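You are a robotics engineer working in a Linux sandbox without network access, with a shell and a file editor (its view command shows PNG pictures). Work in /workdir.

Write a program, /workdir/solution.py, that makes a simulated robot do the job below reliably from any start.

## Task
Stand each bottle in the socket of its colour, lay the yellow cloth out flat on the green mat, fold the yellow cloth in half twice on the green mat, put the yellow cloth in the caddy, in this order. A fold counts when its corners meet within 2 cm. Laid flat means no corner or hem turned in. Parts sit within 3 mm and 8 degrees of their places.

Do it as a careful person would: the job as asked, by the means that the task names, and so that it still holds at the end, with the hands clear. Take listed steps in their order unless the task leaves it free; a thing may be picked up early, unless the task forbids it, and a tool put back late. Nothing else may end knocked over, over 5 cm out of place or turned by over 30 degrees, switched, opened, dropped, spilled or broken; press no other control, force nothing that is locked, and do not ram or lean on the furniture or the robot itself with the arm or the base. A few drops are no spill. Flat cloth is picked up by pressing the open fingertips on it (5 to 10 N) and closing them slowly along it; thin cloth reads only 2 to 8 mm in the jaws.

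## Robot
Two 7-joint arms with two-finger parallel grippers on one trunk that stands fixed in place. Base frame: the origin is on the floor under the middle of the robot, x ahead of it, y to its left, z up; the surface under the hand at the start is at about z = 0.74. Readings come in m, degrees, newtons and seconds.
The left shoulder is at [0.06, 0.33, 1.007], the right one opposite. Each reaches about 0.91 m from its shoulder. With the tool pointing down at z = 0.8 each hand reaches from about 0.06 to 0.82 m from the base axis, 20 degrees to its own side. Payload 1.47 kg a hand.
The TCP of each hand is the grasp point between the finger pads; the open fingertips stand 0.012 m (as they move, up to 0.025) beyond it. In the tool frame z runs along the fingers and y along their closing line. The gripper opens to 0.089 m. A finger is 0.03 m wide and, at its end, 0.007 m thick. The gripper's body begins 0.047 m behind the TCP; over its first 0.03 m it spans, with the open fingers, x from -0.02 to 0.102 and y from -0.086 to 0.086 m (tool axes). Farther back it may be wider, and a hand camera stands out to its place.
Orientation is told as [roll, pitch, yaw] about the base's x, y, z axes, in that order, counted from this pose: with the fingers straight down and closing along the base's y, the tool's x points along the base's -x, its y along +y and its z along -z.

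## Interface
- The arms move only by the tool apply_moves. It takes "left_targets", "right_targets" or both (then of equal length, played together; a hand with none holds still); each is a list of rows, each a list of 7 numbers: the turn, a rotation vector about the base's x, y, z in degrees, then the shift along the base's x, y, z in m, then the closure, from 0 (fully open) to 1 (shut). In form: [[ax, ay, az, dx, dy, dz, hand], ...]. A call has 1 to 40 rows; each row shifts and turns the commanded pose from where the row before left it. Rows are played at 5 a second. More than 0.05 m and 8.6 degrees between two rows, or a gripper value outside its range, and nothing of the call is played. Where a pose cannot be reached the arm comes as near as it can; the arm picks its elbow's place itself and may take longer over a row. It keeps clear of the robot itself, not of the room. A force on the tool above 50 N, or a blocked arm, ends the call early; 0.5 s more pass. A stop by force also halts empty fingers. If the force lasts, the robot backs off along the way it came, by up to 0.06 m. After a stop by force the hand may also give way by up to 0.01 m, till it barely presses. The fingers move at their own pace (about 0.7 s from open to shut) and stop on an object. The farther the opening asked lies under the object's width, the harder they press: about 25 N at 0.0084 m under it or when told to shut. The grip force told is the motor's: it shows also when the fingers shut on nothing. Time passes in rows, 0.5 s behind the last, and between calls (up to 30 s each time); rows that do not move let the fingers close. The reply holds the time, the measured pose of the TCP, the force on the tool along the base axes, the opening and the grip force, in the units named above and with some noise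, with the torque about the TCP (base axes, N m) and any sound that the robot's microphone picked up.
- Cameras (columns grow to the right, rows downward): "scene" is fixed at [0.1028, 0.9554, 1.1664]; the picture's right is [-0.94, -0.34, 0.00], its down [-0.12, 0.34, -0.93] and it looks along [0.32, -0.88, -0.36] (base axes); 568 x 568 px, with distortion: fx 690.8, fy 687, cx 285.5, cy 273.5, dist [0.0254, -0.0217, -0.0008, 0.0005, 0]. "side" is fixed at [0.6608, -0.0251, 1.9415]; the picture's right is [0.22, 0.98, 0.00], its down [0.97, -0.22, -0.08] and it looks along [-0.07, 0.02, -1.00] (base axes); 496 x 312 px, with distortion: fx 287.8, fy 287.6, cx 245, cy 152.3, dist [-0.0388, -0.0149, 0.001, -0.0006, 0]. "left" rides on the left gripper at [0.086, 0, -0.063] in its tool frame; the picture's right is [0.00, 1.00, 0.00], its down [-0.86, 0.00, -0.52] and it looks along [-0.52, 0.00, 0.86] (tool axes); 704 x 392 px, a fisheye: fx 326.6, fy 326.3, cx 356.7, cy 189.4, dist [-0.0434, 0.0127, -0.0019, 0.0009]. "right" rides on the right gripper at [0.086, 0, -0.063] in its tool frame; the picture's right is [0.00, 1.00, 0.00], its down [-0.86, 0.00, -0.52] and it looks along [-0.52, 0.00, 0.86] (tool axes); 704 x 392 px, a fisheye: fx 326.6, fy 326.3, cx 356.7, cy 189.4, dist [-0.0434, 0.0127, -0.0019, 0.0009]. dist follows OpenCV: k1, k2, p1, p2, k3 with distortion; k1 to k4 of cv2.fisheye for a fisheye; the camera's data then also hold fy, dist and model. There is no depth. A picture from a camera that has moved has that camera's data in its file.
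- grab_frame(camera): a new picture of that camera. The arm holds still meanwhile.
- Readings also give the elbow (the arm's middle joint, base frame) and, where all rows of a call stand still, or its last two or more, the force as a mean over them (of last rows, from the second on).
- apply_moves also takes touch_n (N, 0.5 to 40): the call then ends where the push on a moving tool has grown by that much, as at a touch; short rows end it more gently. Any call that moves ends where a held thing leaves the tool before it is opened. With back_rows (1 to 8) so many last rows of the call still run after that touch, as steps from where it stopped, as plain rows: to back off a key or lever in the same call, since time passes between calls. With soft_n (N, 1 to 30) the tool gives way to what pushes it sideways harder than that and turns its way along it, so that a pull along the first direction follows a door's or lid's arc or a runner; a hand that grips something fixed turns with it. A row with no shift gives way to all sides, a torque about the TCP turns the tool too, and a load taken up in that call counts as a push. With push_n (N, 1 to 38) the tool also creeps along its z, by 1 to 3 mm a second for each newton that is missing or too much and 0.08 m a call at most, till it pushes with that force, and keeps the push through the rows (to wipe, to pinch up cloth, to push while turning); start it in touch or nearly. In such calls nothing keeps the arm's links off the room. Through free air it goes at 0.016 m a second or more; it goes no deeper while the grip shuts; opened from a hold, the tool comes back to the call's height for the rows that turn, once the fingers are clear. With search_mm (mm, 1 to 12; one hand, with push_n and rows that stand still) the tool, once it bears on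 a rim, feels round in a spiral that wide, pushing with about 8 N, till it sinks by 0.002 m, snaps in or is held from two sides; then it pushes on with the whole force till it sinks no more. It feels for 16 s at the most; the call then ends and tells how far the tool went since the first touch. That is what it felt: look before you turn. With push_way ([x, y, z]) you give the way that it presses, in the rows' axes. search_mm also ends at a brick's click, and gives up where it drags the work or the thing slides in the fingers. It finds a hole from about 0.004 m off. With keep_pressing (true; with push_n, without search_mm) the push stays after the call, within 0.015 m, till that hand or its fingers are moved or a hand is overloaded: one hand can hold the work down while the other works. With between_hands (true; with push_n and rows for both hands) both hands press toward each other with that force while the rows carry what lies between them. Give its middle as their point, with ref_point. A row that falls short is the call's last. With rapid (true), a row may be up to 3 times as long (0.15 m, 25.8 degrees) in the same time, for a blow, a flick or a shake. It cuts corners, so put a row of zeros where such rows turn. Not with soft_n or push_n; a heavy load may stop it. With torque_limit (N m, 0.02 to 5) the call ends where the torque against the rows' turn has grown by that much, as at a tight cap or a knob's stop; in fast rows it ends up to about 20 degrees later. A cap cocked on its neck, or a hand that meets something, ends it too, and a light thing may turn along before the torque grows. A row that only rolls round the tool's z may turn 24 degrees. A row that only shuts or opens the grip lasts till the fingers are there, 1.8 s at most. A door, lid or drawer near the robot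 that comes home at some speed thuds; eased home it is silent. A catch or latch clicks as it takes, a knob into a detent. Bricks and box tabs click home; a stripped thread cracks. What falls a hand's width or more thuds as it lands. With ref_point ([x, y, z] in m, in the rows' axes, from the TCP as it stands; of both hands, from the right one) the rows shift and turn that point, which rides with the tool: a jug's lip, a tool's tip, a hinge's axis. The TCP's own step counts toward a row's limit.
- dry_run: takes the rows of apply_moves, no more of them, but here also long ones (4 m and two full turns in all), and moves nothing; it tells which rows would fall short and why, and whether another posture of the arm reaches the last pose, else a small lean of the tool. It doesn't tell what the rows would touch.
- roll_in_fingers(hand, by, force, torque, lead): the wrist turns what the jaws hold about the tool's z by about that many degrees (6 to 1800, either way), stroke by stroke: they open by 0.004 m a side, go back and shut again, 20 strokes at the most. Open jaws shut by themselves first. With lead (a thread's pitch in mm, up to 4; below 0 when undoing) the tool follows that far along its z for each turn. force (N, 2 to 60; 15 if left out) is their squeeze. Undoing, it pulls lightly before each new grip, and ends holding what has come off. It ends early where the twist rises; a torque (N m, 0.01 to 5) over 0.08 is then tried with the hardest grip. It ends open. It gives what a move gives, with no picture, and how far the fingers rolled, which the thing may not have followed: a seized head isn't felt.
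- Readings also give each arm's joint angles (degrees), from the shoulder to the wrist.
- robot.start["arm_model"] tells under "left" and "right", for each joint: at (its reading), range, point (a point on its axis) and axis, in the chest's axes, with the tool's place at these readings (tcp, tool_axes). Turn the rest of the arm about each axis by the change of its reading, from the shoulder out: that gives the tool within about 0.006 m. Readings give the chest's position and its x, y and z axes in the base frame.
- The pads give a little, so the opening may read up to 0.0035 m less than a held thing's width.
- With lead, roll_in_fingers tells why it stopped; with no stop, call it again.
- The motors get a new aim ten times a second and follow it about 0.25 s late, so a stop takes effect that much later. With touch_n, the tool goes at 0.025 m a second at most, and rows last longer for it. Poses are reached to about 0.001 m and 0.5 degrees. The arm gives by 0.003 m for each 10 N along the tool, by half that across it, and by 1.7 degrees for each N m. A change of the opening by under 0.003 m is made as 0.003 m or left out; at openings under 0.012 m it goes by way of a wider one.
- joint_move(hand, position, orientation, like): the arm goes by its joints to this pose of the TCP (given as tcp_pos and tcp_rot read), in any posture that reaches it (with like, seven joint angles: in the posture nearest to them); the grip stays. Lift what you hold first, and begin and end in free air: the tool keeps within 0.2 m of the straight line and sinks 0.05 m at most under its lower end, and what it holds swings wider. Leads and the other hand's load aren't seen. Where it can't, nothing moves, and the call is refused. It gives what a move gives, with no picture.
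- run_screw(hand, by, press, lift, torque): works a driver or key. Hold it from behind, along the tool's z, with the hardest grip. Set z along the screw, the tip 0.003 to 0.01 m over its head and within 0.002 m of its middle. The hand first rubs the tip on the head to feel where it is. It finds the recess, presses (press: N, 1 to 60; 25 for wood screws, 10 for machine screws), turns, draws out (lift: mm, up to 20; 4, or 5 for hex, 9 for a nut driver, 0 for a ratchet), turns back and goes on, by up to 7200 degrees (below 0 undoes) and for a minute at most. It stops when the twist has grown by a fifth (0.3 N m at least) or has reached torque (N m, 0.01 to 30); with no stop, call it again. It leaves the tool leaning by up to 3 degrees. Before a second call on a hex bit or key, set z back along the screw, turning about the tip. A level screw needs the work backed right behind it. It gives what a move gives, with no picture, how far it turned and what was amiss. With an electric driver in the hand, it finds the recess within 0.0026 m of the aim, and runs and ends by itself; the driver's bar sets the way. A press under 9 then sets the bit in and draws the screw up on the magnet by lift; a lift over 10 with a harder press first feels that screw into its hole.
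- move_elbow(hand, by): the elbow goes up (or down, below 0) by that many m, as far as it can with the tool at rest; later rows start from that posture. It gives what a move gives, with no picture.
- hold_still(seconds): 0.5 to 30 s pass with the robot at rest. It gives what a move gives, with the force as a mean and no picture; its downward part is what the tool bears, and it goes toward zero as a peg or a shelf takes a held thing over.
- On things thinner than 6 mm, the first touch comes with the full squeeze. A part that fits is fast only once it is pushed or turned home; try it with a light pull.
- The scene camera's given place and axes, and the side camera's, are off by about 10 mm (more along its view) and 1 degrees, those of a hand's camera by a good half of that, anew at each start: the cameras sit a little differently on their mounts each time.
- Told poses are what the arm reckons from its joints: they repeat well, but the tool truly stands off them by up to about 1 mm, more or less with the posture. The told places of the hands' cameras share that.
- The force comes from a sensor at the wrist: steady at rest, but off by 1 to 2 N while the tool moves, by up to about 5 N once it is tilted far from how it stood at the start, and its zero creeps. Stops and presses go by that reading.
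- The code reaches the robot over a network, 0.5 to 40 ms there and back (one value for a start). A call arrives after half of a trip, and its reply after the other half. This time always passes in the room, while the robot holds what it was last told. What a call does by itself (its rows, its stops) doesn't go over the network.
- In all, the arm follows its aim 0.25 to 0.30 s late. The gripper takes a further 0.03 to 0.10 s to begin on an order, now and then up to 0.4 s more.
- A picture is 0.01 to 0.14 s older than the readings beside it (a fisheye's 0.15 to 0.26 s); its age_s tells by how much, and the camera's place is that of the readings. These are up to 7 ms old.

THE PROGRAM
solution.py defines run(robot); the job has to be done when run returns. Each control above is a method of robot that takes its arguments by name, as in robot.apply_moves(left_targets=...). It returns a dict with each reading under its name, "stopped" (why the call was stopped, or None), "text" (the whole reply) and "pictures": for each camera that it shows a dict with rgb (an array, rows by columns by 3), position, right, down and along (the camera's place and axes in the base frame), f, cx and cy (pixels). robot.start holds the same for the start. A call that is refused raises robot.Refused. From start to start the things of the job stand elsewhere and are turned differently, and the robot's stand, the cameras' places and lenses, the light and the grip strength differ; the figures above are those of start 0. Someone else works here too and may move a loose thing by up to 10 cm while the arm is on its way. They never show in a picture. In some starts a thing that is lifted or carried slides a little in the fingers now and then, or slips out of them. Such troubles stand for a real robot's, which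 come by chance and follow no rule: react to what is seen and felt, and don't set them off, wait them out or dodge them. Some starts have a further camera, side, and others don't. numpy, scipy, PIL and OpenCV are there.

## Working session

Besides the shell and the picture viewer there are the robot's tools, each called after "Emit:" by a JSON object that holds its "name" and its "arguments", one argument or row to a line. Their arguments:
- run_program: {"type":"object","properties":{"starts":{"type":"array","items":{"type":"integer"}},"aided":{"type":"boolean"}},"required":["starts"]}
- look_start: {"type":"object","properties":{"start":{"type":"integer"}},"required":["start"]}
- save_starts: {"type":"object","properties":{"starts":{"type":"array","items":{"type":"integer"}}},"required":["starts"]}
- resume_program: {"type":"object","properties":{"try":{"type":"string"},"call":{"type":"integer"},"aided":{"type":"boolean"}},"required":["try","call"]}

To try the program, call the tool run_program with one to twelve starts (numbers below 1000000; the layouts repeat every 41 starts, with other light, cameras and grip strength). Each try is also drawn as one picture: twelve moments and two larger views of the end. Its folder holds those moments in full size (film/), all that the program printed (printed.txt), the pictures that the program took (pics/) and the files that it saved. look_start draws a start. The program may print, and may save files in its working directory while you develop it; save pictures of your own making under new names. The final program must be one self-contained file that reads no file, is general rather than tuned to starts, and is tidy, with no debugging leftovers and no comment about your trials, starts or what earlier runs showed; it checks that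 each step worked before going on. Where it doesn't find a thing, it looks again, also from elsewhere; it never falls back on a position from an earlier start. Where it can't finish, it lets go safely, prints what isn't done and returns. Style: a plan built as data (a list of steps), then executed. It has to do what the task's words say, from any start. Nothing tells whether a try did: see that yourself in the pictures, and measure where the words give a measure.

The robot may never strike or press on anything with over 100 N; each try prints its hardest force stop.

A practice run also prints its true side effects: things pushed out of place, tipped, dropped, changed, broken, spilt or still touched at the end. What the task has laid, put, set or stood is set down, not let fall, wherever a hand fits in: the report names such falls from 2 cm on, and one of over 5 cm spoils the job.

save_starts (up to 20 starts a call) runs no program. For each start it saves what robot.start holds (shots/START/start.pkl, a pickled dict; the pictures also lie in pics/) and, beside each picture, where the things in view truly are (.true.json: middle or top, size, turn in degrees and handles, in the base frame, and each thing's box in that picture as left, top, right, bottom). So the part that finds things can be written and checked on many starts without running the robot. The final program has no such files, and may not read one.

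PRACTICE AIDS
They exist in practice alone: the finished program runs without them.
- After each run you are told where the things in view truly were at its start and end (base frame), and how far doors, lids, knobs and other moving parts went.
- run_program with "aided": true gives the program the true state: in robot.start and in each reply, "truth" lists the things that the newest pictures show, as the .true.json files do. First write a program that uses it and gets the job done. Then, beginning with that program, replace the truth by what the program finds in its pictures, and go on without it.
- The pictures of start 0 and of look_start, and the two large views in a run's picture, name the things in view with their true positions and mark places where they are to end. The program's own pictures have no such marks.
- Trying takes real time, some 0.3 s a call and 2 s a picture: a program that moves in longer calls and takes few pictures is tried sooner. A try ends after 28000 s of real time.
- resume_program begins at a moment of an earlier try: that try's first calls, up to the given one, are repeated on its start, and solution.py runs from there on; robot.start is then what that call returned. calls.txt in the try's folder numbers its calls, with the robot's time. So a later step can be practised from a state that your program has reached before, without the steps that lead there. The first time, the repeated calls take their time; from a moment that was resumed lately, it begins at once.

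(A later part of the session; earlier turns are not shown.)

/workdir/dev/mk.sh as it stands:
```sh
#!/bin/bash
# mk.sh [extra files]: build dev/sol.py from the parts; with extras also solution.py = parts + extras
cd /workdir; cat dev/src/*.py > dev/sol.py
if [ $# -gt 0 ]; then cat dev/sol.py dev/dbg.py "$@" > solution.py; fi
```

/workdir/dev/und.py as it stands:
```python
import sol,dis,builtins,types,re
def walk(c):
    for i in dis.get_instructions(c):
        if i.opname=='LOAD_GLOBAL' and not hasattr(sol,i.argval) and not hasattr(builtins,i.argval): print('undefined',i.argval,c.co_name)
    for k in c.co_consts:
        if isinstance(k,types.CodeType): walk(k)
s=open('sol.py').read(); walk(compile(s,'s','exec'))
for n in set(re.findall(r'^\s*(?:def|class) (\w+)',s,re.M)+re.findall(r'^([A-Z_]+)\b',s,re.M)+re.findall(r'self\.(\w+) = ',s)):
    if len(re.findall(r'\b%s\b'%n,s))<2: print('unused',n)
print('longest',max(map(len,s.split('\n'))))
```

Emit:
{"name": "run_program", "arguments": {
  "starts": [299],
  "aided": true
}}

```text
start 299: the program ran to its end; ended at 102 s after 42 calls; force stops 0; side effects: none; picture: runs/165_start299/film.png
truly, at the start (base frame, m): bike wash bottle middle [0.487, -0.087, 0.803], turned -17.0 degrees; wet lube bottle middle [0.409, -0.099, 0.799], turned -4.0 degrees; chain cleaner bottle middle [0.335, -0.092, 0.798], turned 9.0 degrees; dry lube bottle middle [0.328, 0.009, 0.799], turned 23.0 degrees; frame polish bottle middle [0.4, 0.006, 0.794], turned 23.0 degrees; tyre sealant bottle middle [0.479, 0.019, 0.801], turned 23.0 degrees; yellow cloth middle [0.495, 0.326, 0.759], its own corners [[0.512, 0.181, 0.741], [0.522, 0.33, 0.741], [0.385, 0.42, 0.741], [0.606, 0.359, 0.741]],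 32% lying open; green mat top [0.56, 0.125, 0.74], turned -90.0 degrees; caddy top [0.408, -0.034, 0.744], turned 3.0 degrees; folded red jersey middle [0.455, -0.375, 0.771], turned -89.0 degrees; folded red jersey middle [0.465, -0.37, 0.75], turned -91.0 degrees; care caddy middle [0.44, 0.003, 0.755], turned 3.0 degrees
truly, at the end (base frame, m): bike wash bottle middle [0.487, -0.087, 0.803], turned -17.0 degrees; wet lube bottle middle [0.409, -0.099, 0.799], turned -4.0 degrees; chain cleaner bottle middle [0.335, -0.092, 0.798], turned 9.0 degrees; dry lube bottle middle [0.328, 0.009, 0.799], turned 23.0 degrees; frame polish bottle middle [0.4, 0.006, 0.794], turned 23.0 degrees; tyre sealant bottle middle [0.479, 0.019, 0.801], turned 23.0 degrees; yellow cloth middle [0.495, 0.326, 0.759], its own corners [[0.512, 0.181, 0.741], [0.522, 0.33, 0.741], [0.385, 0.42, 0.741], [0.606, 0.359, 0.741]], 32% lying open; green mat top [0.56, 0.125, 0.74], turned -90.0 degrees; caddy top [0.408, -0.034, 0.744], turned 3.0 degrees; care caddy middle [0.44, 0.003, 0.755], turned 3.0 degrees; folded red jersey middle [0.455, -0.375, 0.771], turned -89.0 degrees; folded red jersey middle [0.465, -0.37, 0.75], turned -91.0 degrees
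# expected the fingers did not get all layers -0.002 1 54.2
# ok stow -0.002 101.8
```

```bash
cd /workdir; tail -n +10 runs/165_start299/log.txt | cut -c1-170 | tail -48
```

```text
   . n2 t23.2 r1 l[0.2564, 0.4986, 0.8158] y248 l[52.0, -21.0] F[0.0, 0.1, 0.0] g73.9 b[0.32 1.31] p[0.32 1.31] 
   . n23 t28.9 r5 l[0.2932, 0.4846, 0.7259] y248 l[52.0, -21.0] F[-0.2, 0.1, 0.0] g73.9 b[0.42 1.28] p[0.42 1.28] 
   . n15 t29.9 r2 l[0.2926, 0.4852, 0.7264] y248 l[51.0, -21.0] F[-2.2, 0.9, -4.3] g71.5 b[0.42 1.28] p[0.38 1.3 ] TOUCH
   . n2 t30.9 r1 l[0.2776, 0.4846, 0.7279] y248 l[52.0, -21.0] F[0.2, -0.1, -0.1] g70.8 b[0.42 1.28] p[0.43 1.28] 
   . n12 t34.2 r3 l[0.2904, 0.484, 0.7249] y248 l[52.0, -21.0] F[0.0, 0.2, 0.0] g73.9 b[0.43 1.28] p[0.43 1.28] 
   . n15 t35.4 r1 l[0.2896, 0.4839, 0.7284] y248 l[52.0, -21.0] F[-0.7, -0.5, -1.1] g71.3 b[0.42 1.28] p[0.38 1.3 ] TOUCH
   . n2 t36.4 r1 l[0.2737, 0.4849, 0.7288] y248 l[52.0, -21.0] F[-0.1, 0.0, 0.0] g70.8 b[0.43 1.28] p[0.43 1.28] 
   . n12 t39.6 r3 l[0.2875, 0.4836, 0.7256] y248 l[52.0, -21.0] F[0.4, -0.1, 0.0] g73.9 b[0.43 1.28] p[0.43 1.28] 
   . n15 t43.2 r4 l[0.2721, 0.491, 0.7624] y248 l[52.0, -21.0] F[0.1, -0.1, -0.1] g39.6 b[0.39 1.3 ] p[0.38 1.3 ] 
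   . n5 t44.8 r2 l[0.2737, 0.4922, 0.7547] y248 l[52.0, -21.0] F[0.1, 0.1, 0.0] g15.6 b[0.4  1.29] p[0.4  1.29] 
   . n1 t45.7 r2 l[0.2736, 0.4922, 0.7547] y248 l[52.0, -21.0] F[0.2, 0.0, 0.0] g0.0 b[0.4  1.29] p[0.4  1.29] 
   . n1 t46.9 r1 l[0.2736, 0.4922, 0.7547] y248 l[52.0, -21.0] F[0.2, 0.0, 0.0] g30.0 b[0.4  1.29] p[0.4  1.29] 
   . n2 t47.8 r1 l[0.2576, 0.4926, 0.7548] y248 l[52.0, -21.0] F[0.0, 0.0, 0.0] g30.0 b[0.4  1.29] p[0.4  1.29] 
   . n14 t51.2 r4 l[0.2562, 0.4989, 0.876] y248 l[52.0, -21.0] F[0.0, -0.1, 0.0] g73.7 b[0.25 1.3 ] p[0.25 1.3 ] 
# expected the fingers did not get all layers -0.002 1 54.2
   . n2 t58.3 r2 l[0.251, 0.5063, 0.8155] y248 l[52.0, -21.0] F[0.1, -0.1, 0.0] g73.7 b[0.33 1.31] p[0.33 1.31] 
   . n22 t64.0 r5 l[0.2876, 0.4916, 0.7256] y248 l[52.0, -21.0] F[0.0, -0.1, 0.1] g73.7 b[0.43 1.28] p[0.43 1.28] 
   . n15 t67.6 r3 l[0.2726, 0.4989, 0.7627] y248 l[52.0, -21.0] F[0.2, -0.1, -0.1] g39.6 b[0.39 1.29] p[0.39 1.29] 
   . n8 t69.8 r2 l[0.2688, 0.5069, 0.7544] y235 l[46.0, -33.0] F[0.0, 0.0, 0.0] g15.6 b[0.43 1.28] p[0.43 1.28] 
   . n1 t70.7 r1 l[0.269, 0.5066, 0.7549] y235 l[46.0, -33.0] F[0.1, -0.1, 0.2] g0.0 b[0.43 1.28] p[0.43 1.28] 
   . n36 t78.5 r7 l[0.3843, 0.3888, 1.0993] y235 l[0.0, 0.0] F[0.1, 0.0, -0.1] g0.0 b[0.12 1.23] p[0.12 1.24] 
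   . tuck right [-34.0, -62.0, 22.0, 148.0, 19.0, 92.0, -23.0] [-27.0, -60.0, 18.0, 148.0, 16.0, 90.0, -18.0] [[-0.14, -0.21, 1.2], [-0.16, -0.3, 1.22]] t79.7 r1 
   . n6 t81.6 r2 r[0.4954, -0.3196, 1.0] y-180 l[0.0, 0.0] F[-0.1, 0.3, 0.2] g88.8 b[-0.4   1.31] p[-0.39  1.31] 
   . tuck right [-35.0, -10.0, 34.0, 116.0, 6.0, 72.0, -4.0] [-74.0, -23.0, 65.0, 116.0, 22.0, 76.0, -17.0] [[0.08, -0.23, 1.28], [0.06, -0.31, 1.32]] t83.1 r1 
   . n2 t84.2 r1 r[0.5707, -0.3192, 0.9999] y-180 l[0.0, 0.0] F[-0.1, 0.8, 0.0] g88.8 b[-0.34  1.31] p[-0.36  1.31] 
   . tuck left [-64.0, -37.0, 35.0, 116.0, 20.0, 95.0, 22.0] [31.0, -33.0, -28.0, 117.0, -15.0, 93.0, 61.0] [[-0.03, 0.41, 1.28], [-0.04, 0.32, 1.3]] t87.1 r3 
   . n13 t90.4 r3 l[0.4754, -0.017, 1.2135] y138 l[7.0, -6.0] F[0.2, 0.0, -0.4] g0.0 b[0.16 1.26] p[0.15 1.26] 
   . n4 t91.8 r2 l[0.4765, -0.0174, 1.2148] y139 l[7.0, -6.0] F[0.1, 0.0, -0.2] g0.0 b[0.16 1.26] p[0.16 1.26] 
   . n31 t98.7 r6 l[0.3506, -0.1566, 0.8852] y138 l[21.0, 24.0] F[0.2, -0.4, 0.0] g0.0 b[0.09 1.2 ] p[0.09 1.21] 
   . n2 t99.6 r2 l[0.3563, -0.1495, 0.8916] y138 l[21.0, 24.0] F[0.1, -0.1, 0.0] g19.9 b[0.09 1.21] p[0.09 1.21] 
   . n8 t101.8 r2 l[0.3432, -0.1665, 0.884] y139 l[21.0, 24.0] F[0.2, 0.0, 0.1] g19.9 b[0.09 1.2 ] p[0.09 1.2 ] 
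# ok stow -0.002 101.8
```

```bash
cd /workdir/dev; cp -r src src_v14; ./mk.sh; cp sol.py ../solution.py; cp sol.py sol_v14.py; python3 und.py
```

```text
longest 143
```

Emit:
{"name": "run_program", "arguments": {
  "starts": [428,431,433,435,436,438,439,441,442,445,448,450]
}}

```text
start 428: the program ran to its end; ended at 1209 s after 647 calls; force stops 0; side effects: none; picture: runs/166_start428/film.png
truly, at the start (base frame, m): bike wash bottle middle [0.355, -0.002, 0.803], turned -101.0 degrees; wet lube bottle middle [0.335, 0.074, 0.799], turned -88.0 degrees; chain cleaner bottle middle [0.333, 0.149, 0.798], turned -75.0 degrees; dry lube bottle middle [0.433, 0.167, 0.799], turned -61.0 degrees; frame polish bottle middle [0.438, 0.094, 0.794], turned -61.0 degrees; tyre sealant bottle middle [0.459, 0.017, 0.801], turned -61.0 degrees; yellow cloth middle [0.5, 0.326, 0.763], its own corners [[0.537, 0.241, 0.741], [0.495, 0.328, 0.741], [0.435, 0.35, 0.745], [0.556, 0.325, 0.745]], 21% lying open; green mat top [0.56, 0.125, 0.74], turned -90.0 degrees; caddy top [0.399, 0.082, 0.744], turned -81.0 degrees; folded red jersey middle [0.455, -0.375, 0.771], turned -89.0 degrees; folded red jersey middle [0.465, -0.37, 0.75], turned -91.0 degrees; care caddy middle [0.439, 0.054, 0.755], turned -81.0 degrees
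truly, at the end (base frame, m): bike wash bottle middle [0.526, 0.181, 0.803], turned -100.0 degrees; wet lube bottle middle [0.538, 0.108, 0.799], turned -88.0 degrees; chain cleaner bottle middle [0.551, 0.03, 0.798], turned -74.0 degrees; dry lube bottle middle [0.565, -0.053, 0.799], turned -60.0 degrees; frame polish bottle middle [0.471, -0.069, 0.794], turned -61.0 degrees; tyre sealant bottle middle [0.373, -0.086, 0.801], turned -61.0 degrees; yellow cloth middle [0.386, 0.069, 0.75], its own corners [[0.303, 0.141, 0.75], [0.32, 0.124, 0.75], [0.308, 0.135, 0.764], [0.317, 0.131, 0.745]], 26% lying open; green mat top [0.56, 0.125, 0.74], turned -90.0 degrees; caddy top [0.397, 0.075, 0.744], turned -81.0 degrees; care caddy middle [0.437, 0.048, 0.755], turned -81.0 degrees; folded red jersey middle [0.455, -0.375, 0.771], turned -89.0 degrees; folded red jersey middle [0.465, -0.37, 0.75], turned -91.0 degrees
43 s: stand each bottle in its socket
81 s: stand each bottle in its socket
111 s: stand each bottle in its socket
147 s: stand each bottle in its socket
186 s: stand each bottle in its socket
228 s: stand each bottle in its socket
283 s: make room for the cloth
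320 s: lay the cloth out flat
372 s: lay the cloth out flat
414 s: lay the cloth out flat
461 s: lay the cloth out flat
505 s: lay the cloth out flat
547 s: lay the cloth out flat
595 s: lay the cloth out flat
638 s: lay the cloth out flat
677 s: lay the cloth out flat
722 s: lay the cloth out flat
764 s: lay the cloth out flat
784 s: lay the cloth out flat
826 s: lay the cloth out flat
850 s: pull the cloth square
874 s: pull the cloth square
896 s: pull the cloth square
920 s: fold the cloth in half
966 s: slide the strip's end over the table's edge
994 s: fold the cloth in half again
1058 s: slide its corners over the table's edge
1096 s: put the cloth in the caddy
1177 s: put the caddy back in its place

start 431: the program ran to its end; ended at 700 s after 377 calls; force stops 0; side effects: none; picture: runs/166_start431/film.png
truly, at the start (base frame, m): bike wash bottle middle [0.368, -0.117, 0.803], turned -110.0 degrees; wet lube bottle middle [0.36, -0.039, 0.799], turned -97.0 degrees; chain cleaner bottle middle [0.37, 0.035, 0.798], turned -84.0 degrees; dry lube bottle middle [0.472, 0.037, 0.799], turned -70.0 degrees; frame polish bottle middle [0.465, -0.035, 0.794], turned -70.0 degrees; tyre sealant bottle middle [0.474, -0.115, 0.801], turned -70.0 degrees; yellow cloth middle [0.471, 0.305, 0.762], its own corners [[0.522, 0.188, 0.741], [0.461, 0.289, 0.741], [0.351, 0.377, 0.741], [0.548, 0.327, 0.745]], 26% lying open; green mat top [0.56, 0.125, 0.74], turned -90.0 degrees; caddy top [0.425, -0.041, 0.744], turned -90.0 degrees; folded red jersey middle [0.455, -0.375, 0.771], turned -89.0 degrees; folded red jersey middle [0.465, -0.371, 0.75], turned -91.0 degrees; care caddy middle [0.46, -0.075, 0.755], turned -90.0 degrees
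truly, at the end (base frame, m): bike wash bottle middle [0.571, 0.043, 0.803], turned -109.0 degrees; wet lube bottle middle [0.571, -0.033, 0.799], turned -97.0 degrees; chain cleaner bottle middle [0.57, -0.112, 0.798], turned -84.0 degrees; dry lube bottle middle [0.57, -0.196, 0.799], turned -70.0 degrees; frame polish bottle middle [0.475, -0.196, 0.794], turned -70.0 degrees; tyre sealant bottle middle [0.375, -0.195, 0.801], turned -70.0 degrees; yellow cloth middle [0.401, -0.038, 0.75], its own corners [[0.344, 0.034, 0.76], [0.353, 0.033, 0.745], [0.349, 0.048, 0.756], [0.348, 0.043, 0.761]], 25% lying open; green mat top [0.56, 0.125, 0.74], turned -90.0 degrees; caddy top [0.425, -0.041, 0.744], turned -90.0 degrees; folded red jersey middle [0.455, -0.375, 0.771], turned -89.0 degrees; care caddy middle [0.46, -0.075, 0.755], turned -90.0 degrees; folded red jersey middle [0.465, -0.371, 0.75], turned -91.0 degrees
48 s: stand each bottle in its socket
85 s: stand each bottle in its socket
114 s: stand each bottle in its socket
146 s: stand each bottle in its socket
180 s: stand each bottle in its socket
212 s: stand each bottle in its socket
257 s: lay the cloth out flat
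Trouble at 'lay the cloth out flat': the cloth slipped from the fingers
311 s: lay the cloth out flat
360 s: lay the cloth out flat
401 s: lay the cloth out flat
420 s: lay the cloth out flat
447 s: fold the cloth in half
485 s: slide the strip's end over the table's edge
516 s: fold the cloth in half again
588 s: slide its corners over the table's edge
626 s: put the cloth in the caddy

start 433: the program ran to its end; ended at 795 s after 468 calls; force stops 0; side effects: none; picture: runs/166_start433/film.png
truly, at the start (base frame, m): bike wash bottle middle [0.544, 0.064, 0.803], turned 65.0 degrees; wet lube bottle middle [0.545, -0.015, 0.799], turned 78.0 degrees; chain cleaner bottle middle [0.528, -0.088, 0.798], turned 91.0 degrees; dry lube bottle middle [0.427, -0.08, 0.799], turned 105.0 degrees; frame polish bottle middle [0.44, -0.009, 0.794], turned 105.0 degrees; tyre sealant bottle middle [0.439, 0.071, 0.801], turned 105.0 degrees; yellow cloth middle [0.495, 0.326, 0.759], its own corners [[0.513, 0.183, 0.741], [0.522, 0.33, 0.741], [0.385, 0.42, 0.741], [0.606, 0.359, 0.741]], 32% lying open; green mat top [0.56, 0.125, 0.74], turned -90.0 degrees; caddy top [0.481, -0.007, 0.744], turned 85.0 degrees; care caddy middle [0.449, 0.03, 0.755], turned 85.0 degrees; folded red jersey middle [0.455, -0.375, 0.771], turned -89.0 degrees; folded red jersey middle [0.465, -0.37, 0.75], turned -91.0 degrees
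truly, at the end (base frame, m): bike wash bottle middle [0.328, -0.073, 0.803], turned 65.0 degrees; wet lube bottle middle [0.334, 0.002, 0.799], turned 77.0 degrees; chain cleaner bottle middle [0.342, 0.08, 0.798], turned 91.0 degrees; dry lube bottle middle [0.35, 0.162, 0.799], turned 104.0 degrees; frame polish bottle middle [0.445, 0.154, 0.794], turned 104.0 degrees; tyre sealant bottle middle [0.545, 0.145, 0.801], turned 105.0 degrees; yellow cloth middle [0.477, 0.023, 0.75], its own corners [[0.572, 0.06, 0.747], [0.569, 0.061, 0.749], [0.565, 0.063, 0.753], [0.572, 0.057, 0.745]], 25% lying open; green mat top [0.56, 0.125, 0.74], turned -90.0 degrees; caddy top [0.48, -0.004, 0.744], turned 85.0 degrees; care caddy middle [0.449, 0.033, 0.755], turned 85.0 degrees; folded red jersey middle [0.455, -0.375, 0.771], turned -89.0 degrees; folded red jersey middle [0.465, -0.37, 0.75], turned -91.0 degrees
43 s: stand each bottle in its socket
84 s: stand each bottle in its socket
111 s: stand each bottle in its socket
142 s: stand each bottle in its socket
174 s: stand each bottle in its socket
204 s: stand each bottle in its socket
248 s: make room for the cloth
278 s: lay the cloth out flat
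334 s: lay the cloth out flat
353 s: lay the cloth out flat
380 s: pull the cloth square
402 s: lay the cloth out flat
426 s: pull the cloth square
449 s: pull the cloth square
471 s: fold the cloth in half
515 s: slide the strip's end over the table's edge
547 s: slide the strip's end over the table's edge
569 s: fold the cloth in half again
633 s: slide its corners over the table's edge
667 s: slide its corners over the table's edge
689 s: put the cloth in the caddy
761 s: put the caddy back in its place

start 435: the program ran to its end; ended at 808 s after 449 calls; force stops 0; side effects: none; picture: runs/166_start435/film.png
truly, at the start (base frame, m): bike wash bottle middle [0.368, -0.117, 0.803], turned -110.0 degrees; wet lube bottle middle [0.36, -0.039, 0.799], turned -97.0 degrees; chain cleaner bottle middle [0.37, 0.035, 0.798], turned -84.0 degrees; dry lube bottle middle [0.472, 0.037, 0.799], turned -70.0 degrees; frame polish bottle middle [0.465, -0.035, 0.794], turned -70.0 degrees; tyre sealant bottle middle [0.474, -0.115, 0.801], turned -70.0 degrees; yellow cloth middle [0.536, 0.301, 0.763], its own corners [[0.57, 0.178, 0.741], [0.564, 0.311, 0.741], [0.433, 0.429, 0.741], [0.601, 0.29, 0.745]], 26% lying open; green mat top [0.56, 0.125, 0.74], turned -90.0 degrees; caddy top [0.425, -0.041, 0.744], turned -90.0 degrees; folded red jersey middle [0.455, -0.375, 0.771], turned -89.0 degrees; care caddy middle [0.46, -0.075, 0.755], turned -90.0 degrees; folded red jersey middle [0.465, -0.37, 0.75], turned -91.0 degrees
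truly, at the end (base frame, m): bike wash bottle middle [0.57, 0.043, 0.803], turned -109.0 degrees; wet lube bottle middle [0.57, -0.032, 0.799], turned -97.0 degrees; chain cleaner bottle middle [0.569, -0.111, 0.798], turned -84.0 degrees; dry lube bottle middle [0.569, -0.194, 0.799], turned -70.0 degrees; frame polish bottle middle [0.474, -0.195, 0.794], turned -70.0 degrees; tyre sealant bottle middle [0.375, -0.194, 0.801], turned -70.0 degrees; yellow cloth middle [0.414, -0.047, 0.75], its own corners [[0.367, 0.037, 0.746], [0.34, 0.013, 0.766], [0.342, 0.02, 0.771], [0.353, 0.033, 0.768]], 25% lying open; green mat top [0.56, 0.125, 0.74], turned -90.0 degrees; caddy top [0.425, -0.041, 0.744], turned -90.0 degrees; folded red jersey middle [0.455, -0.375, 0.771], turned -89.0 degrees; care caddy middle [0.46, -0.075, 0.755], turned -90.0 degrees; folded red jersey middle [0.465, -0.37, 0.75], turned -91.0 degrees
45 s: stand each bottle in its socket
84 s: stand each bottle in its socket
116 s: stand each bottle in its socket
147 s: stand each bottle in its socket
181 s: stand each bottle in its socket
212 s: stand each bottle in its socket
256 s: lay the cloth out flat
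298 s: lay the cloth out flat
342 s: lay the cloth out flat
384 s: lay the cloth out flat
405 s: lay the cloth out flat
443 s: lay the cloth out flat
461 s: lay the cloth out flat
507 s: lay the cloth out flat
526 s: lay the cloth out flat
565 s: fold the cloth in half
613 s: slide the strip's end over the table's edge
640 s: fold the cloth in half again
699 s: slide its corners over the table's edge
735 s: put the cloth in the caddy

start 436: the program ran to its end; ended at 860 s after 467 calls; force stops 0; side effects: none; picture: runs/166_start436/film.png
truly, at the start (base frame, m): bike wash bottle middle [0.418, -0.117, 0.803], turned -110.0 degrees; wet lube bottle middle [0.41, -0.039, 0.799], turned -97.0 degrees; chain cleaner bottle middle [0.42, 0.035, 0.798], turned -84.0 degrees; dry lube bottle middle [0.522, 0.037, 0.799], turned -70.0 degrees; frame polish bottle middle [0.515, -0.035, 0.794], turned -70.0 degrees; tyre sealant bottle middle [0.524, -0.115, 0.801], turned -70.0 degrees; yellow cloth middle [0.551, 0.304, 0.762], its own corners [[0.589, 0.194, 0.741], [0.554, 0.303, 0.741], [0.472, 0.349, 0.745], [0.585, 0.292, 0.746]], 22% lying open; green mat top [0.61, 0.125, 0.74], turned -90.0 degrees; caddy top [0.475, -0.041, 0.744], turned -90.0 degrees; folded red jersey middle [0.505, -0.375, 0.771], turned -89.0 degrees; folded red jersey middle [0.515, -0.371, 0.75], turned -91.0 degrees; care caddy middle [0.51, -0.075, 0.755], turned -90.0 degrees
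truly, at the end (base frame, m): bike wash bottle middle [0.62, 0.042, 0.803], turned -109.0 degrees; wet lube bottle middle [0.62, -0.033, 0.799], turned -97.0 degrees; chain cleaner bottle middle [0.62, -0.111, 0.798], turned -90.0 degrees; dry lube bottle middle [0.619, -0.195, 0.799], turned -70.0 degrees; frame polish bottle middle [0.526, -0.194, 0.794], turned -70.0 degrees; tyre sealant bottle middle [0.425, -0.194, 0.801], turned -68.0 degrees; yellow cloth middle [0.458, -0.043, 0.747], its own corners [[0.396, 0.042, 0.753], [0.397, 0.042, 0.751], [0.396, 0.036, 0.76], [0.398, 0.041, 0.754]], 26% lying open; green mat top [0.61, 0.125, 0.74], turned -90.0 degrees; caddy top [0.475, -0.041, 0.744], turned -90.0 degrees; folded red jersey middle [0.505, -0.375, 0.771], turned -89.0 degrees; care caddy middle [0.51, -0.075, 0.755], turned -90.0 degrees; folded red jersey middle [0.515, -0.371, 0.75], turned -91.0 degrees
54 s: stand each bottle in its socket
Trouble at 'stand each bottle in its socket': stopped in row 9 (right hand): the arm was blocked (forearm on something outside); the commanded pose is now the measured one
132 s: stand each bottle in its socket
174 s: stand each bottle in its socket
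205 s: stand each bottle in its socket
237 s: stand each bottle in its socket
Trouble at 'stand each bottle in its socket': the orange bottle slid in the fingers
260 s: stand each bottle in its socket
292 s: stand each bottle in its socket
335 s: lay the cloth out flat
382 s: lay the cloth out flat
Trouble at 'lay the cloth out flat': the cloth slipped from the fingers
422 s: lay the cloth out flat
466 s: lay the cloth out flat
513 s: lay the cloth out flat
533 s: lay the cloth out flat
575 s: fold the cloth in half
624 s: slide the strip's end over the table's edge
654 s: slide the strip's end over the table's edge
677 s: fold the cloth in half again
725 s: slide its corners over the table's edge
761 s: slide its corners over the table's edge
785 s: put the cloth in the caddy

start 438: the program ran to its end; ended at 798 s after 417 calls; force stops 0; side effects: none; picture: runs/166_start438/film.png
truly, at the start (base frame, m): bike wash bottle middle [0.418, -0.117, 0.803], turned -110.0 degrees; wet lube bottle middle [0.41, -0.039, 0.799], turned -97.0 degrees; chain cleaner bottle middle [0.42, 0.035, 0.798], turned -84.0 degrees; dry lube bottle middle [0.522, 0.037, 0.799], turned -70.0 degrees; frame polish bottle middle [0.515, -0.035, 0.794], turned -70.0 degrees; tyre sealant bottle middle [0.524, -0.115, 0.801], turned -70.0 degrees; yellow cloth middle [0.542, 0.258, 0.759], its own corners [[0.574, 0.118, 0.741], [0.546, 0.258, 0.741], [0.428, 0.382, 0.741], [0.631, 0.272, 0.741]], 31% lying open; green mat top [0.61, 0.125, 0.74], turned -90.0 degrees; caddy top [0.475, -0.041, 0.744], turned -90.0 degrees; folded red jersey middle [0.505, -0.375, 0.771], turned -89.0 degrees; folded red jersey middle [0.515, -0.371, 0.75], turned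 -91.0 degrees; care caddy middle [0.51, -0.075, 0.755], turned -90.0 degrees
truly, at the end (base frame, m): bike wash bottle middle [0.619, 0.042, 0.803], turned -110.0 degrees; wet lube bottle middle [0.619, -0.032, 0.799], turned -97.0 degrees; chain cleaner bottle middle [0.619, -0.111, 0.798], turned -84.0 degrees; dry lube bottle middle [0.62, -0.196, 0.799], turned -70.0 degrees; frame polish bottle middle [0.524, -0.196, 0.794], turned -70.0 degrees; tyre sealant bottle middle [0.424, -0.195, 0.801], turned -71.0 degrees; yellow cloth middle [0.467, -0.04, 0.748], its own corners [[0.397, 0.04, 0.753], [0.399, 0.035, 0.76], [0.399, 0.03, 0.761], [0.398, 0.038, 0.745]], 26% lying open; green mat top [0.61, 0.125, 0.74], turned -90.0 degrees; caddy top [0.475, -0.041, 0.744], turned -90.0 degrees; folded red jersey middle [0.505, -0.375, 0.771], turned -89.0 degrees; care caddy middle [0.51, -0.075, 0.755], turned -90.0 degrees; folded red jersey middle [0.515, -0.371, 0.75], turned -91.0 degrees
48 s: stand each bottle in its socket
85 s: stand each bottle in its socket
118 s: stand each bottle in its socket
149 s: stand each bottle in its socket
181 s: stand each bottle in its socket
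212 s: stand each bottle in its socket
258 s: lay the cloth out flat
Trouble at 'lay the cloth out flat': the cloth slipped from the fingers
296 s: lay the cloth out flat
335 s: lay the cloth out flat
Trouble at 'lay the cloth out flat': the cloth slipped from the fingers
382 s: lay the cloth out flat
429 s: lay the cloth out flat
476 s: lay the cloth out flat
519 s: lay the cloth out flat
537 s: lay the cloth out flat
563 s: fold the cloth in half
605 s: slide the strip's end over the table's edge
638 s: fold the cloth in half again
686 s: slide its corners over the table's edge
718 s: put the cloth in the caddy

start 439: the program ran to its end; ended at 964 s after 543 calls; force stops 0; side effects: none; picture: runs/166_start439/film.png
truly, at the start (base frame, m): bike wash bottle middle [0.368, -0.117, 0.803], turned -110.0 degrees; wet lube bottle middle [0.36, -0.039, 0.799], turned -97.0 degrees; chain cleaner bottle middle [0.37, 0.035, 0.798], turned -84.0 degrees; dry lube bottle middle [0.472, 0.037, 0.799], turned -70.0 degrees; frame polish bottle middle [0.465, -0.035, 0.794], turned -70.0 degrees; tyre sealant bottle middle [0.474, -0.115, 0.801], turned -70.0 degrees; yellow cloth middle [0.501, 0.314, 0.763], its own corners [[0.51, 0.164, 0.748], [0.514, 0.322, 0.741], [0.409, 0.4, 0.753], [0.539, 0.301, 0.757]], 19% lying open; green mat top [0.56, 0.125, 0.74], turned -90.0 degrees; caddy top [0.425, -0.041, 0.744], turned -90.0 degrees; care caddy middle [0.46, -0.075, 0.755], turned -90.0 degrees; folded red jersey middle [0.455, -0.375, 0.771], turned -89.0 degrees; folded red jersey middle [0.465, -0.371, 0.75], turned -91.0 degrees
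truly, at the end (base frame, m): bike wash bottle middle [0.569, 0.043, 0.803], turned -106.0 degrees; wet lube bottle middle [0.569, -0.032, 0.799], turned -102.0 degrees; chain cleaner bottle middle [0.569, -0.111, 0.798], turned -83.0 degrees; dry lube bottle middle [0.569, -0.195, 0.799], turned -69.0 degrees; frame polish bottle middle [0.475, -0.196, 0.794], turned -70.0 degrees; tyre sealant bottle middle [0.374, -0.194, 0.801], turned -70.0 degrees; yellow cloth middle [0.412, -0.042, 0.748], its own corners [[0.353, 0.043, 0.747], [0.351, 0.044, 0.751], [0.35, 0.045, 0.753], [0.348, 0.034, 0.754]], 26% lying open; green mat top [0.56, 0.125, 0.74], turned -90.0 degrees; caddy top [0.425, -0.041, 0.744], turned -90.0 degrees; folded red jersey middle [0.455, -0.375, 0.771], turned -89.0 degrees; care caddy middle [0.46, -0.075, 0.755], turned -90.0 degrees; folded red jersey middle [0.465, -0.371, 0.75], turned -91.0 degrees
49 s: stand each bottle in its socket
88 s: stand each bottle in its socket
120 s: stand each bottle in its socket
153 s: stand each bottle in its socket
188 s: stand each bottle in its socket
220 s: stand each bottle in its socket
266 s: lay the cloth out flat
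316 s: lay the cloth out flat
358 s: lay the cloth out flat
406 s: lay the cloth out flat
447 s: lay the cloth out flat
465 s: lay the cloth out flat
493 s: lay the cloth out flat
518 s: lay the cloth out flat
565 s: lay the cloth out flat
591 s: lay the cloth out flat
632 s: pull the cloth square
654 s: lay the cloth out flat
695 s: fold the cloth in half
740 s: slide the strip's end over the table's edge
766 s: fold the cloth in half again
827 s: slide its corners over the table's edge
863 s: slide its corners over the table's edge
886 s: put the cloth in the caddy

start 441: the program ran to its end; ended at 696 s after 393 calls; force stops 0; side effects: none; picture: runs/166_start441/film.png
truly, at the start (base frame, m): bike wash bottle middle [0.368, -0.167, 0.803], turned -110.0 degrees; wet lube bottle middle [0.36, -0.089, 0.799], turned -97.0 degrees; chain cleaner bottle middle [0.37, -0.015, 0.798], turned -84.0 degrees; dry lube bottle middle [0.472, -0.013, 0.799], turned -70.0 degrees; frame polish bottle middle [0.465, -0.085, 0.794], turned -70.0 degrees; tyre sealant bottle middle [0.474, -0.165, 0.801], turned -70.0 degrees; yellow cloth middle [0.47, 0.241, 0.759], its own corners [[0.528, 0.127, 0.743], [0.452, 0.228, 0.741], [0.334, 0.302, 0.741], [0.565, 0.264, 0.741]], 29% lying open; green mat top [0.56, 0.075, 0.74], turned -90.0 degrees; caddy top [0.425, -0.091, 0.744], turned -90.0 degrees; folded red jersey middle [0.455, -0.425, 0.771], turned -89.0 degrees; folded red jersey middle [0.465, -0.42, 0.75], turned -91.0 degrees; care caddy middle [0.46, -0.125, 0.755], turned -90.0 degrees
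truly, at the end (base frame, m): bike wash bottle middle [0.569, -0.006, 0.803], turned -109.0 degrees; wet lube bottle middle [0.57, -0.082, 0.799], turned -97.0 degrees; chain cleaner bottle middle [0.569, -0.161, 0.798], turned -84.0 degrees; dry lube bottle middle [0.569, -0.245, 0.799], turned -70.0 degrees; frame polish bottle middle [0.474, -0.246, 0.794], turned -70.0 degrees; tyre sealant bottle middle [0.375, -0.244, 0.801], turned -70.0 degrees; yellow cloth middle [0.418, -0.094, 0.749], its own corners [[0.342, -0.024, 0.754], [0.345, -0.019, 0.753], [0.346, -0.012, 0.748], [0.353, -0.019, 0.745]], 26% lying open; green mat top [0.56, 0.075, 0.74], turned -90.0 degrees; caddy top [0.425, -0.091, 0.744], turned -90.0 degrees; care caddy middle [0.46, -0.125, 0.755], turned -90.0 degrees; folded red jersey middle [0.455, -0.425, 0.771], turned -89.0 degrees; folded red jersey middle [0.465, -0.42, 0.75], turned -91.0 degrees
43 s: stand each bottle in its socket
79 s: stand each bottle in its socket
113 s: stand each bottle in its socket
148 s: stand each bottle in its socket
Trouble at 'stand each bottle in its socket': stopped in row 7 (right hand): the arm was blocked (forearm on something outside); the commanded pose is now the measured one
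154 s: stand each bottle in its socket
190 s: stand each bottle in its socket
222 s: stand each bottle in its socket
270 s: lay the cloth out flat
311 s: lay the cloth out flat
355 s: lay the cloth out flat
376 s: lay the cloth out flat
400 s: lay the cloth out flat
425 s: fold the cloth in half
472 s: slide the strip's end over the table's edge
499 s: fold the cloth in half again
557 s: have the folded cloth on the mat
579 s: slide its corners over the table's edge
616 s: put the cloth in the caddy

start 442: the program ran to its end; ended at 2581 s after 1258 calls; force stops 0; side effects: care cloth is still touched; picture: runs/166_start442/film.png
truly, at the start (base frame, m): bike wash bottle middle [0.335, -0.055, 0.803], turned -105.0 degrees; wet lube bottle middle [0.322, 0.022, 0.799], turned -93.0 degrees; chain cleaner bottle middle [0.326, 0.096, 0.798], turned -80.0 degrees; dry lube bottle middle [0.428, 0.106, 0.799], turned -66.0 degrees; frame polish bottle middle [0.426, 0.033, 0.794], turned -66.0 degrees; tyre sealant bottle middle [0.441, -0.046, 0.801], turned -66.0 degrees; yellow cloth middle [0.447, 0.279, 0.76], its own corners [[0.474, 0.159, 0.743], [0.475, 0.278, 0.741], [0.329, 0.368, 0.741], [0.548, 0.287, 0.741]], 31% lying open; green mat top [0.51, 0.075, 0.74], turned -90.0 degrees; caddy top [0.387, 0.024, 0.744], turned -86.0 degrees; folded red jersey middle [0.405, -0.425, 0.771], turned -89.0 degrees; care caddy middle [0.424, -0.007, 0.755], turned -86.0 degrees; folded red jersey middle [0.415, -0.42, 0.75], turned -91.0 degrees; red junior jersey middle [0.723, 0.3, 0.772], its own corners (two of the hem, then the upper outer ends) [[0.644, 0.295, 0.741], [0.716, 0.303, 0.741], [0.772, 0.201, 0.741], [0.668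, 0.376, 0.741]], the middle of its top edge [0.807, 0.277, 0.745], 21% lying open
truly, at the end (base frame, m): bike wash bottle middle [0.527, 0.0, 0.803], turned -104.0 degrees; wet lube bottle middle [0.532, -0.075, 0.799], turned -92.0 degrees; chain cleaner bottle middle [0.54, -0.153, 0.798], turned -79.0 degrees; dry lube bottle middle [0.547, -0.236, 0.799], turned -65.0 degrees; frame polish bottle middle [0.452, -0.244, 0.794], turned -65.0 degrees; tyre sealant bottle middle [0.352, -0.253, 0.801], turned -65.0 degrees; yellow cloth middle [0.432, 0.41, 0.851], its own corners [[0.486, 0.289, 0.741], [0.417, 0.433, 0.775], [0.42, 0.453, 1.061], [0.468, 0.456, 0.791]], 14% lying open; green mat top [0.51, 0.075, 0.74], turned -90.0 degrees; caddy top [0.389, -0.096, 0.744], turned -85.0 degrees; new bearing middle [0.538, 0.563, 0.762], turned -90.0 degrees; care caddy middle [0.427, -0.127, 0.755], turned -85.0 degrees; scrap tin middle [0.625, 0.525, 0.754], turned -90.0 degrees
49 s: stand each bottle in its socket
88 s: stand each bottle in its socket
117 s: stand each bottle in its socket
148 s: stand each bottle in its socket
180 s: stand each bottle in its socket
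210 s: stand each bottle in its socket
261 s: make room for the cloth
299 s: lay the cloth out flat
Trouble at 'lay the cloth out flat': the fingers missed the cloth
341 s: lay the cloth out flat
385 s: lay the cloth out flat
435 s: lay the cloth out flat
468 s: lay the cloth out flat
531 s: lay the cloth out flat
578 s: lay the cloth out flat
635 s: lay the cloth out flat
687 s: lay the cloth out flat
749 s: lay the cloth out flat
805 s: lay the cloth out flat
857 s: lay the cloth out flat
913 s: lay the cloth out flat
977 s: lay the cloth out flat
1025 s: lay the cloth out flat
1072 s: lay the cloth out flat
1125 s: lay the cloth out flat
Trouble at 'lay the cloth out flat': the fingers missed the cloth
1153 s: lay the cloth out flat
1208 s: lay the cloth out flat
1255 s: lay the cloth out flat
1310 s: lay the cloth out flat
1363 s: lay the cloth out flat
1411 s: lay the cloth out flat
1454 s: lay the cloth out flat
1506 s: lay the cloth out flat
1549 s: lay the cloth out flat
1588 s: lay the cloth out flat
1629 s: lay the cloth out flat
1687 s: lay the cloth out flat
1750 s: lay the cloth out flat
1799 s: lay the cloth out flat
1836 s: lay the cloth out flat
1894 s: lay the cloth out flat
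1952 s: lay the cloth out flat
Trouble at 'lay the cloth out flat': an arm fell short of its way
2021 s: lay the cloth out flat
2068 s: lay the cloth out flat
2102 s: lay the cloth out flat
2141 s: lay the cloth out flat
2176 s: lay the cloth out flat
2237 s: lay the cloth out flat
2290 s: lay the cloth out flat
2372 s: lay the cloth out flat
2424 s: lay the cloth out flat
2474 s: lay the cloth out flat
2523 s: lay the cloth out flat
Not done: lay the cloth out flat
Not done: pull the cloth square
Not done: fold the cloth in half
Not done: slide the strip's end over the table's edge
Not done: fold the cloth in half again
Not done: have the folded cloth on the mat
Not done: even out its corners
Not done: slide its corners over the table's edge
Not done: put the cloth in the caddy
Not done: put the caddy back in its place

start 445: the program ran to its end; ended at 705 s after 379 calls; force stops 0; side effects: none; picture: runs/166_start445/film.png
truly, at the start (base frame, m): bike wash bottle middle [0.368, -0.117, 0.803], turned -110.0 degrees; wet lube bottle middle [0.36, -0.039, 0.799], turned -97.0 degrees; chain cleaner bottle middle [0.37, 0.035, 0.798], turned -84.0 degrees; dry lube bottle middle [0.472, 0.037, 0.799], turned -70.0 degrees; frame polish bottle middle [0.465, -0.035, 0.794], turned -70.0 degrees; tyre sealant bottle middle [0.474, -0.115, 0.801], turned -70.0 degrees; yellow cloth middle [0.516, 0.353, 0.758], its own corners [[0.553, 0.235, 0.741], [0.516, 0.354, 0.741], [0.395, 0.453, 0.741], [0.624, 0.364, 0.741]], 32% lying open; green mat top [0.56, 0.125, 0.74], turned -90.0 degrees; caddy top [0.425, -0.041, 0.744], turned -90.0 degrees; folded red jersey middle [0.455, -0.375, 0.771], turned -89.0 degrees; folded red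 jersey middle [0.465, -0.371, 0.75], turned -91.0 degrees; care caddy middle [0.46, -0.075, 0.755], turned -90.0 degrees
truly, at the end (base frame, m): bike wash bottle middle [0.57, 0.044, 0.803], turned -109.0 degrees; wet lube bottle middle [0.57, -0.034, 0.799], turned -97.0 degrees; chain cleaner bottle middle [0.569, -0.111, 0.798], turned -84.0 degrees; dry lube bottle middle [0.57, -0.194, 0.799], turned -70.0 degrees; frame polish bottle middle [0.474, -0.195, 0.794], turned -70.0 degrees; tyre sealant bottle middle [0.376, -0.195, 0.801], turned -70.0 degrees; yellow cloth middle [0.411, -0.041, 0.748], its own corners [[0.345, 0.042, 0.745], [0.34, 0.037, 0.753], [0.34, 0.04, 0.755], [0.338, 0.033, 0.758]], 26% lying open; green mat top [0.56, 0.125, 0.74], turned -90.0 degrees; caddy top [0.425, -0.041, 0.744], turned -90.0 degrees; folded red jersey middle [0.455, -0.375, 0.771], turned -89.0 degrees; care caddy middle [0.46, -0.075, 0.755], turned -90.0 degrees; folded red jersey middle [0.465, -0.371, 0.75], turned -91.0 degrees
46 s: stand each bottle in its socket
86 s: stand each bottle in its socket
118 s: stand each bottle in its socket
149 s: stand each bottle in its socket
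184 s: stand each bottle in its socket
214 s: stand each bottle in its socket
259 s: lay the cloth out flat
312 s: lay the cloth out flat
361 s: lay the cloth out flat
380 s: lay the cloth out flat
407 s: fold the cloth in half
446 s: slide the strip's end over the table's edge
476 s: fold the cloth in half again
538 s: even out its corners
587 s: slide its corners over the table's edge
625 s: put the cloth in the caddy

start 448: the program ran to its end; ended at 1019 s after 560 calls; force stops 0; side effects: none; picture: runs/166_start448/film.png
truly, at the start (base frame, m): bike wash bottle middle [0.418, -0.117, 0.803], turned -110.0 degrees; wet lube bottle middle [0.41, -0.039, 0.799], turned -97.0 degrees; chain cleaner bottle middle [0.42, 0.035, 0.798], turned -84.0 degrees; dry lube bottle middle [0.522, 0.037, 0.799], turned -70.0 degrees; frame polish bottle middle [0.515, -0.035, 0.794], turned -70.0 degrees; tyre sealant bottle middle [0.524, -0.115, 0.801], turned -70.0 degrees; yellow cloth middle [0.508, 0.328, 0.758], its own corners [[0.548, 0.189, 0.741], [0.554, 0.335, 0.747], [0.371, 0.401, 0.741], [0.602, 0.357, 0.741]], 32% lying open; green mat top [0.61, 0.125, 0.74], turned -90.0 degrees; caddy top [0.475, -0.041, 0.744], turned -90.0 degrees; folded red jersey middle [0.505, -0.375, 0.771], turned -89.0 degrees; folded red jersey middle [0.515, -0.371, 0.75], turned -91.0 degrees; care caddy middle [0.51, -0.075, 0.755], turned -90.0 degrees
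truly, at the end (base frame, m): bike wash bottle middle [0.62, 0.042, 0.803], turned -110.0 degrees; wet lube bottle middle [0.62, -0.034, 0.799], turned -107.0 degrees; chain cleaner bottle middle [0.62, -0.111, 0.798], turned -84.0 degrees; dry lube bottle middle [0.619, -0.195, 0.799], turned -70.0 degrees; frame polish bottle middle [0.524, -0.196, 0.794], turned -70.0 degrees; tyre sealant bottle middle [0.425, -0.194, 0.801], turned -70.0 degrees; yellow cloth middle [0.46, -0.042, 0.748], its own corners [[0.4, 0.042, 0.755], [0.401, 0.04, 0.752], [0.397, 0.04, 0.757], [0.4, 0.042, 0.757]], 26% lying open; green mat top [0.61, 0.125, 0.74], turned -90.0 degrees; caddy top [0.475, -0.041, 0.744], turned -90.0 degrees; folded red jersey middle [0.505, -0.375, 0.771], turned -89.0 degrees; care caddy middle [0.51, -0.075, 0.755], turned -90.0 degrees; folded red jersey middle [0.515, -0.371, 0.75], turned -91.0 degrees
52 s: stand each bottle in its socket
88 s: stand each bottle in its socket
118 s: stand each bottle in its socket
152 s: stand each bottle in its socket
184 s: stand each bottle in its socket
214 s: stand each bottle in its socket
Trouble at 'stand each bottle in its socket': the green bottle slid in the fingers
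Looking again: a bottle is not to be seen
325 s: stand each bottle in its socket
390 s: lay the cloth out flat
451 s: lay the cloth out flat
471 s: lay the cloth out flat
515 s: fold the cloth in half
549 s: lay the cloth out flat
591 s: lay the cloth out flat
637 s: lay the cloth out flat
679 s: lay the cloth out flat
700 s: lay the cloth out flat
742 s: pull the cloth square
757 s: fold the cloth in half
794 s: slide the strip's end over the table's edge
825 s: slide the strip's end over the table's edge
852 s: fold the cloth in half again
908 s: slide its corners over the table's edge
942 s: put the cloth in the caddy

start 450: the program ran to its end; ended at 1381 s after 734 calls; force stops 0; side effects: none; picture: runs/166_start450/film.png
truly, at the start (base frame, m): bike wash bottle middle [0.368, -0.117, 0.803], turned -110.0 degrees; wet lube bottle middle [0.36, -0.039, 0.799], turned -97.0 degrees; chain cleaner bottle middle [0.37, 0.035, 0.798], turned -84.0 degrees; dry lube bottle middle [0.472, 0.037, 0.799], turned -70.0 degrees; frame polish bottle middle [0.465, -0.035, 0.794], turned -70.0 degrees; tyre sealant bottle middle [0.474, -0.115, 0.801], turned -70.0 degrees; yellow cloth middle [0.531, 0.316, 0.758], its own corners [[0.559, 0.178, 0.741], [0.563, 0.326, 0.741], [0.451, 0.442, 0.741], [0.627, 0.314, 0.741]], 33% lying open; green mat top [0.56, 0.125, 0.74], turned -90.0 degrees; caddy top [0.425, -0.041, 0.744], turned -90.0 degrees; care caddy middle [0.46, -0.075, 0.755], turned -90.0 degrees; folded red jersey middle [0.455, -0.375, 0.771], turned -89.0 degrees; folded red jersey middle [0.465, -0.37, 0.75], turned -91.0 degrees
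truly, at the end (base frame, m): bike wash bottle middle [0.571, 0.043, 0.803], turned -109.0 degrees; wet lube bottle middle [0.57, -0.034, 0.799], turned -97.0 degrees; chain cleaner bottle middle [0.569, -0.111, 0.798], turned -84.0 degrees; dry lube bottle middle [0.569, -0.195, 0.799], turned -69.0 degrees; frame polish bottle middle [0.475, -0.195, 0.794], turned -70.0 degrees; tyre sealant bottle middle [0.375, -0.195, 0.801], turned -70.0 degrees; yellow cloth middle [0.328, 0.443, 0.747], its own corners [[0.247, 0.53, 0.74], [0.326, 0.435, 0.75], [0.253, 0.517, 0.755], [0.251, 0.533, 0.741]], 27% lying open; green mat top [0.56, 0.125, 0.74], turned -90.0 degrees; caddy top [0.425, -0.041, 0.744], turned -90.0 degrees; new bearing middle [0.588, 0.613, 0.762], turned -90.0 degrees
48 s: stand each bottle in its socket
87 s: stand each bottle in its socket
119 s: stand each bottle in its socket
151 s: stand each bottle in its socket
185 s: stand each bottle in its socket
215 s: stand each bottle in its socket
259 s: lay the cloth out flat
305 s: lay the cloth out flat
353 s: lay the cloth out flat
396 s: lay the cloth out flat
416 s: lay the cloth out flat
458 s: pull the cloth square
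476 s: fold the cloth in half
519 s: lay the cloth out flat
557 s: lay the cloth out flat
607 s: lay the cloth out flat
664 s: lay the cloth out flat
691 s: lay the cloth out flat
750 s: fold the cloth in half
798 s: slide the strip's end over the table's edge
825 s: fold the cloth in half again
894 s: even out its corners
942 s: slide its corners over the table's edge
978 s: put the cloth in the caddy
Trouble at 'put the cloth in the caddy': the fingers did not get all layers
1040 s: put the cloth in the caddy
Trouble at 'put the cloth in the caddy': the fingers did not get all layers
1088 s: put the cloth in the caddy
Trouble at 'put the cloth in the caddy': the fingers did not get all layers
1138 s: put the cloth in the caddy
Trouble at 'put the cloth in the caddy': the fingers did not get all layers
1186 s: put the cloth in the caddy
Trouble at 'put the cloth in the caddy': the fingers did not get all layers
1236 s: put the cloth in the caddy
Trouble at 'put the cloth in the caddy': the fingers did not get all layers
1284 s: put the cloth in the caddy
Trouble at 'put the cloth in the caddy': the fingers did not get all layers
1333 s: put the cloth in the caddy
Trouble at 'put the cloth in the caddy': the fingers did not get all layers
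Not done: put the cloth in the caddy
Not done: put the caddy back in its place
```

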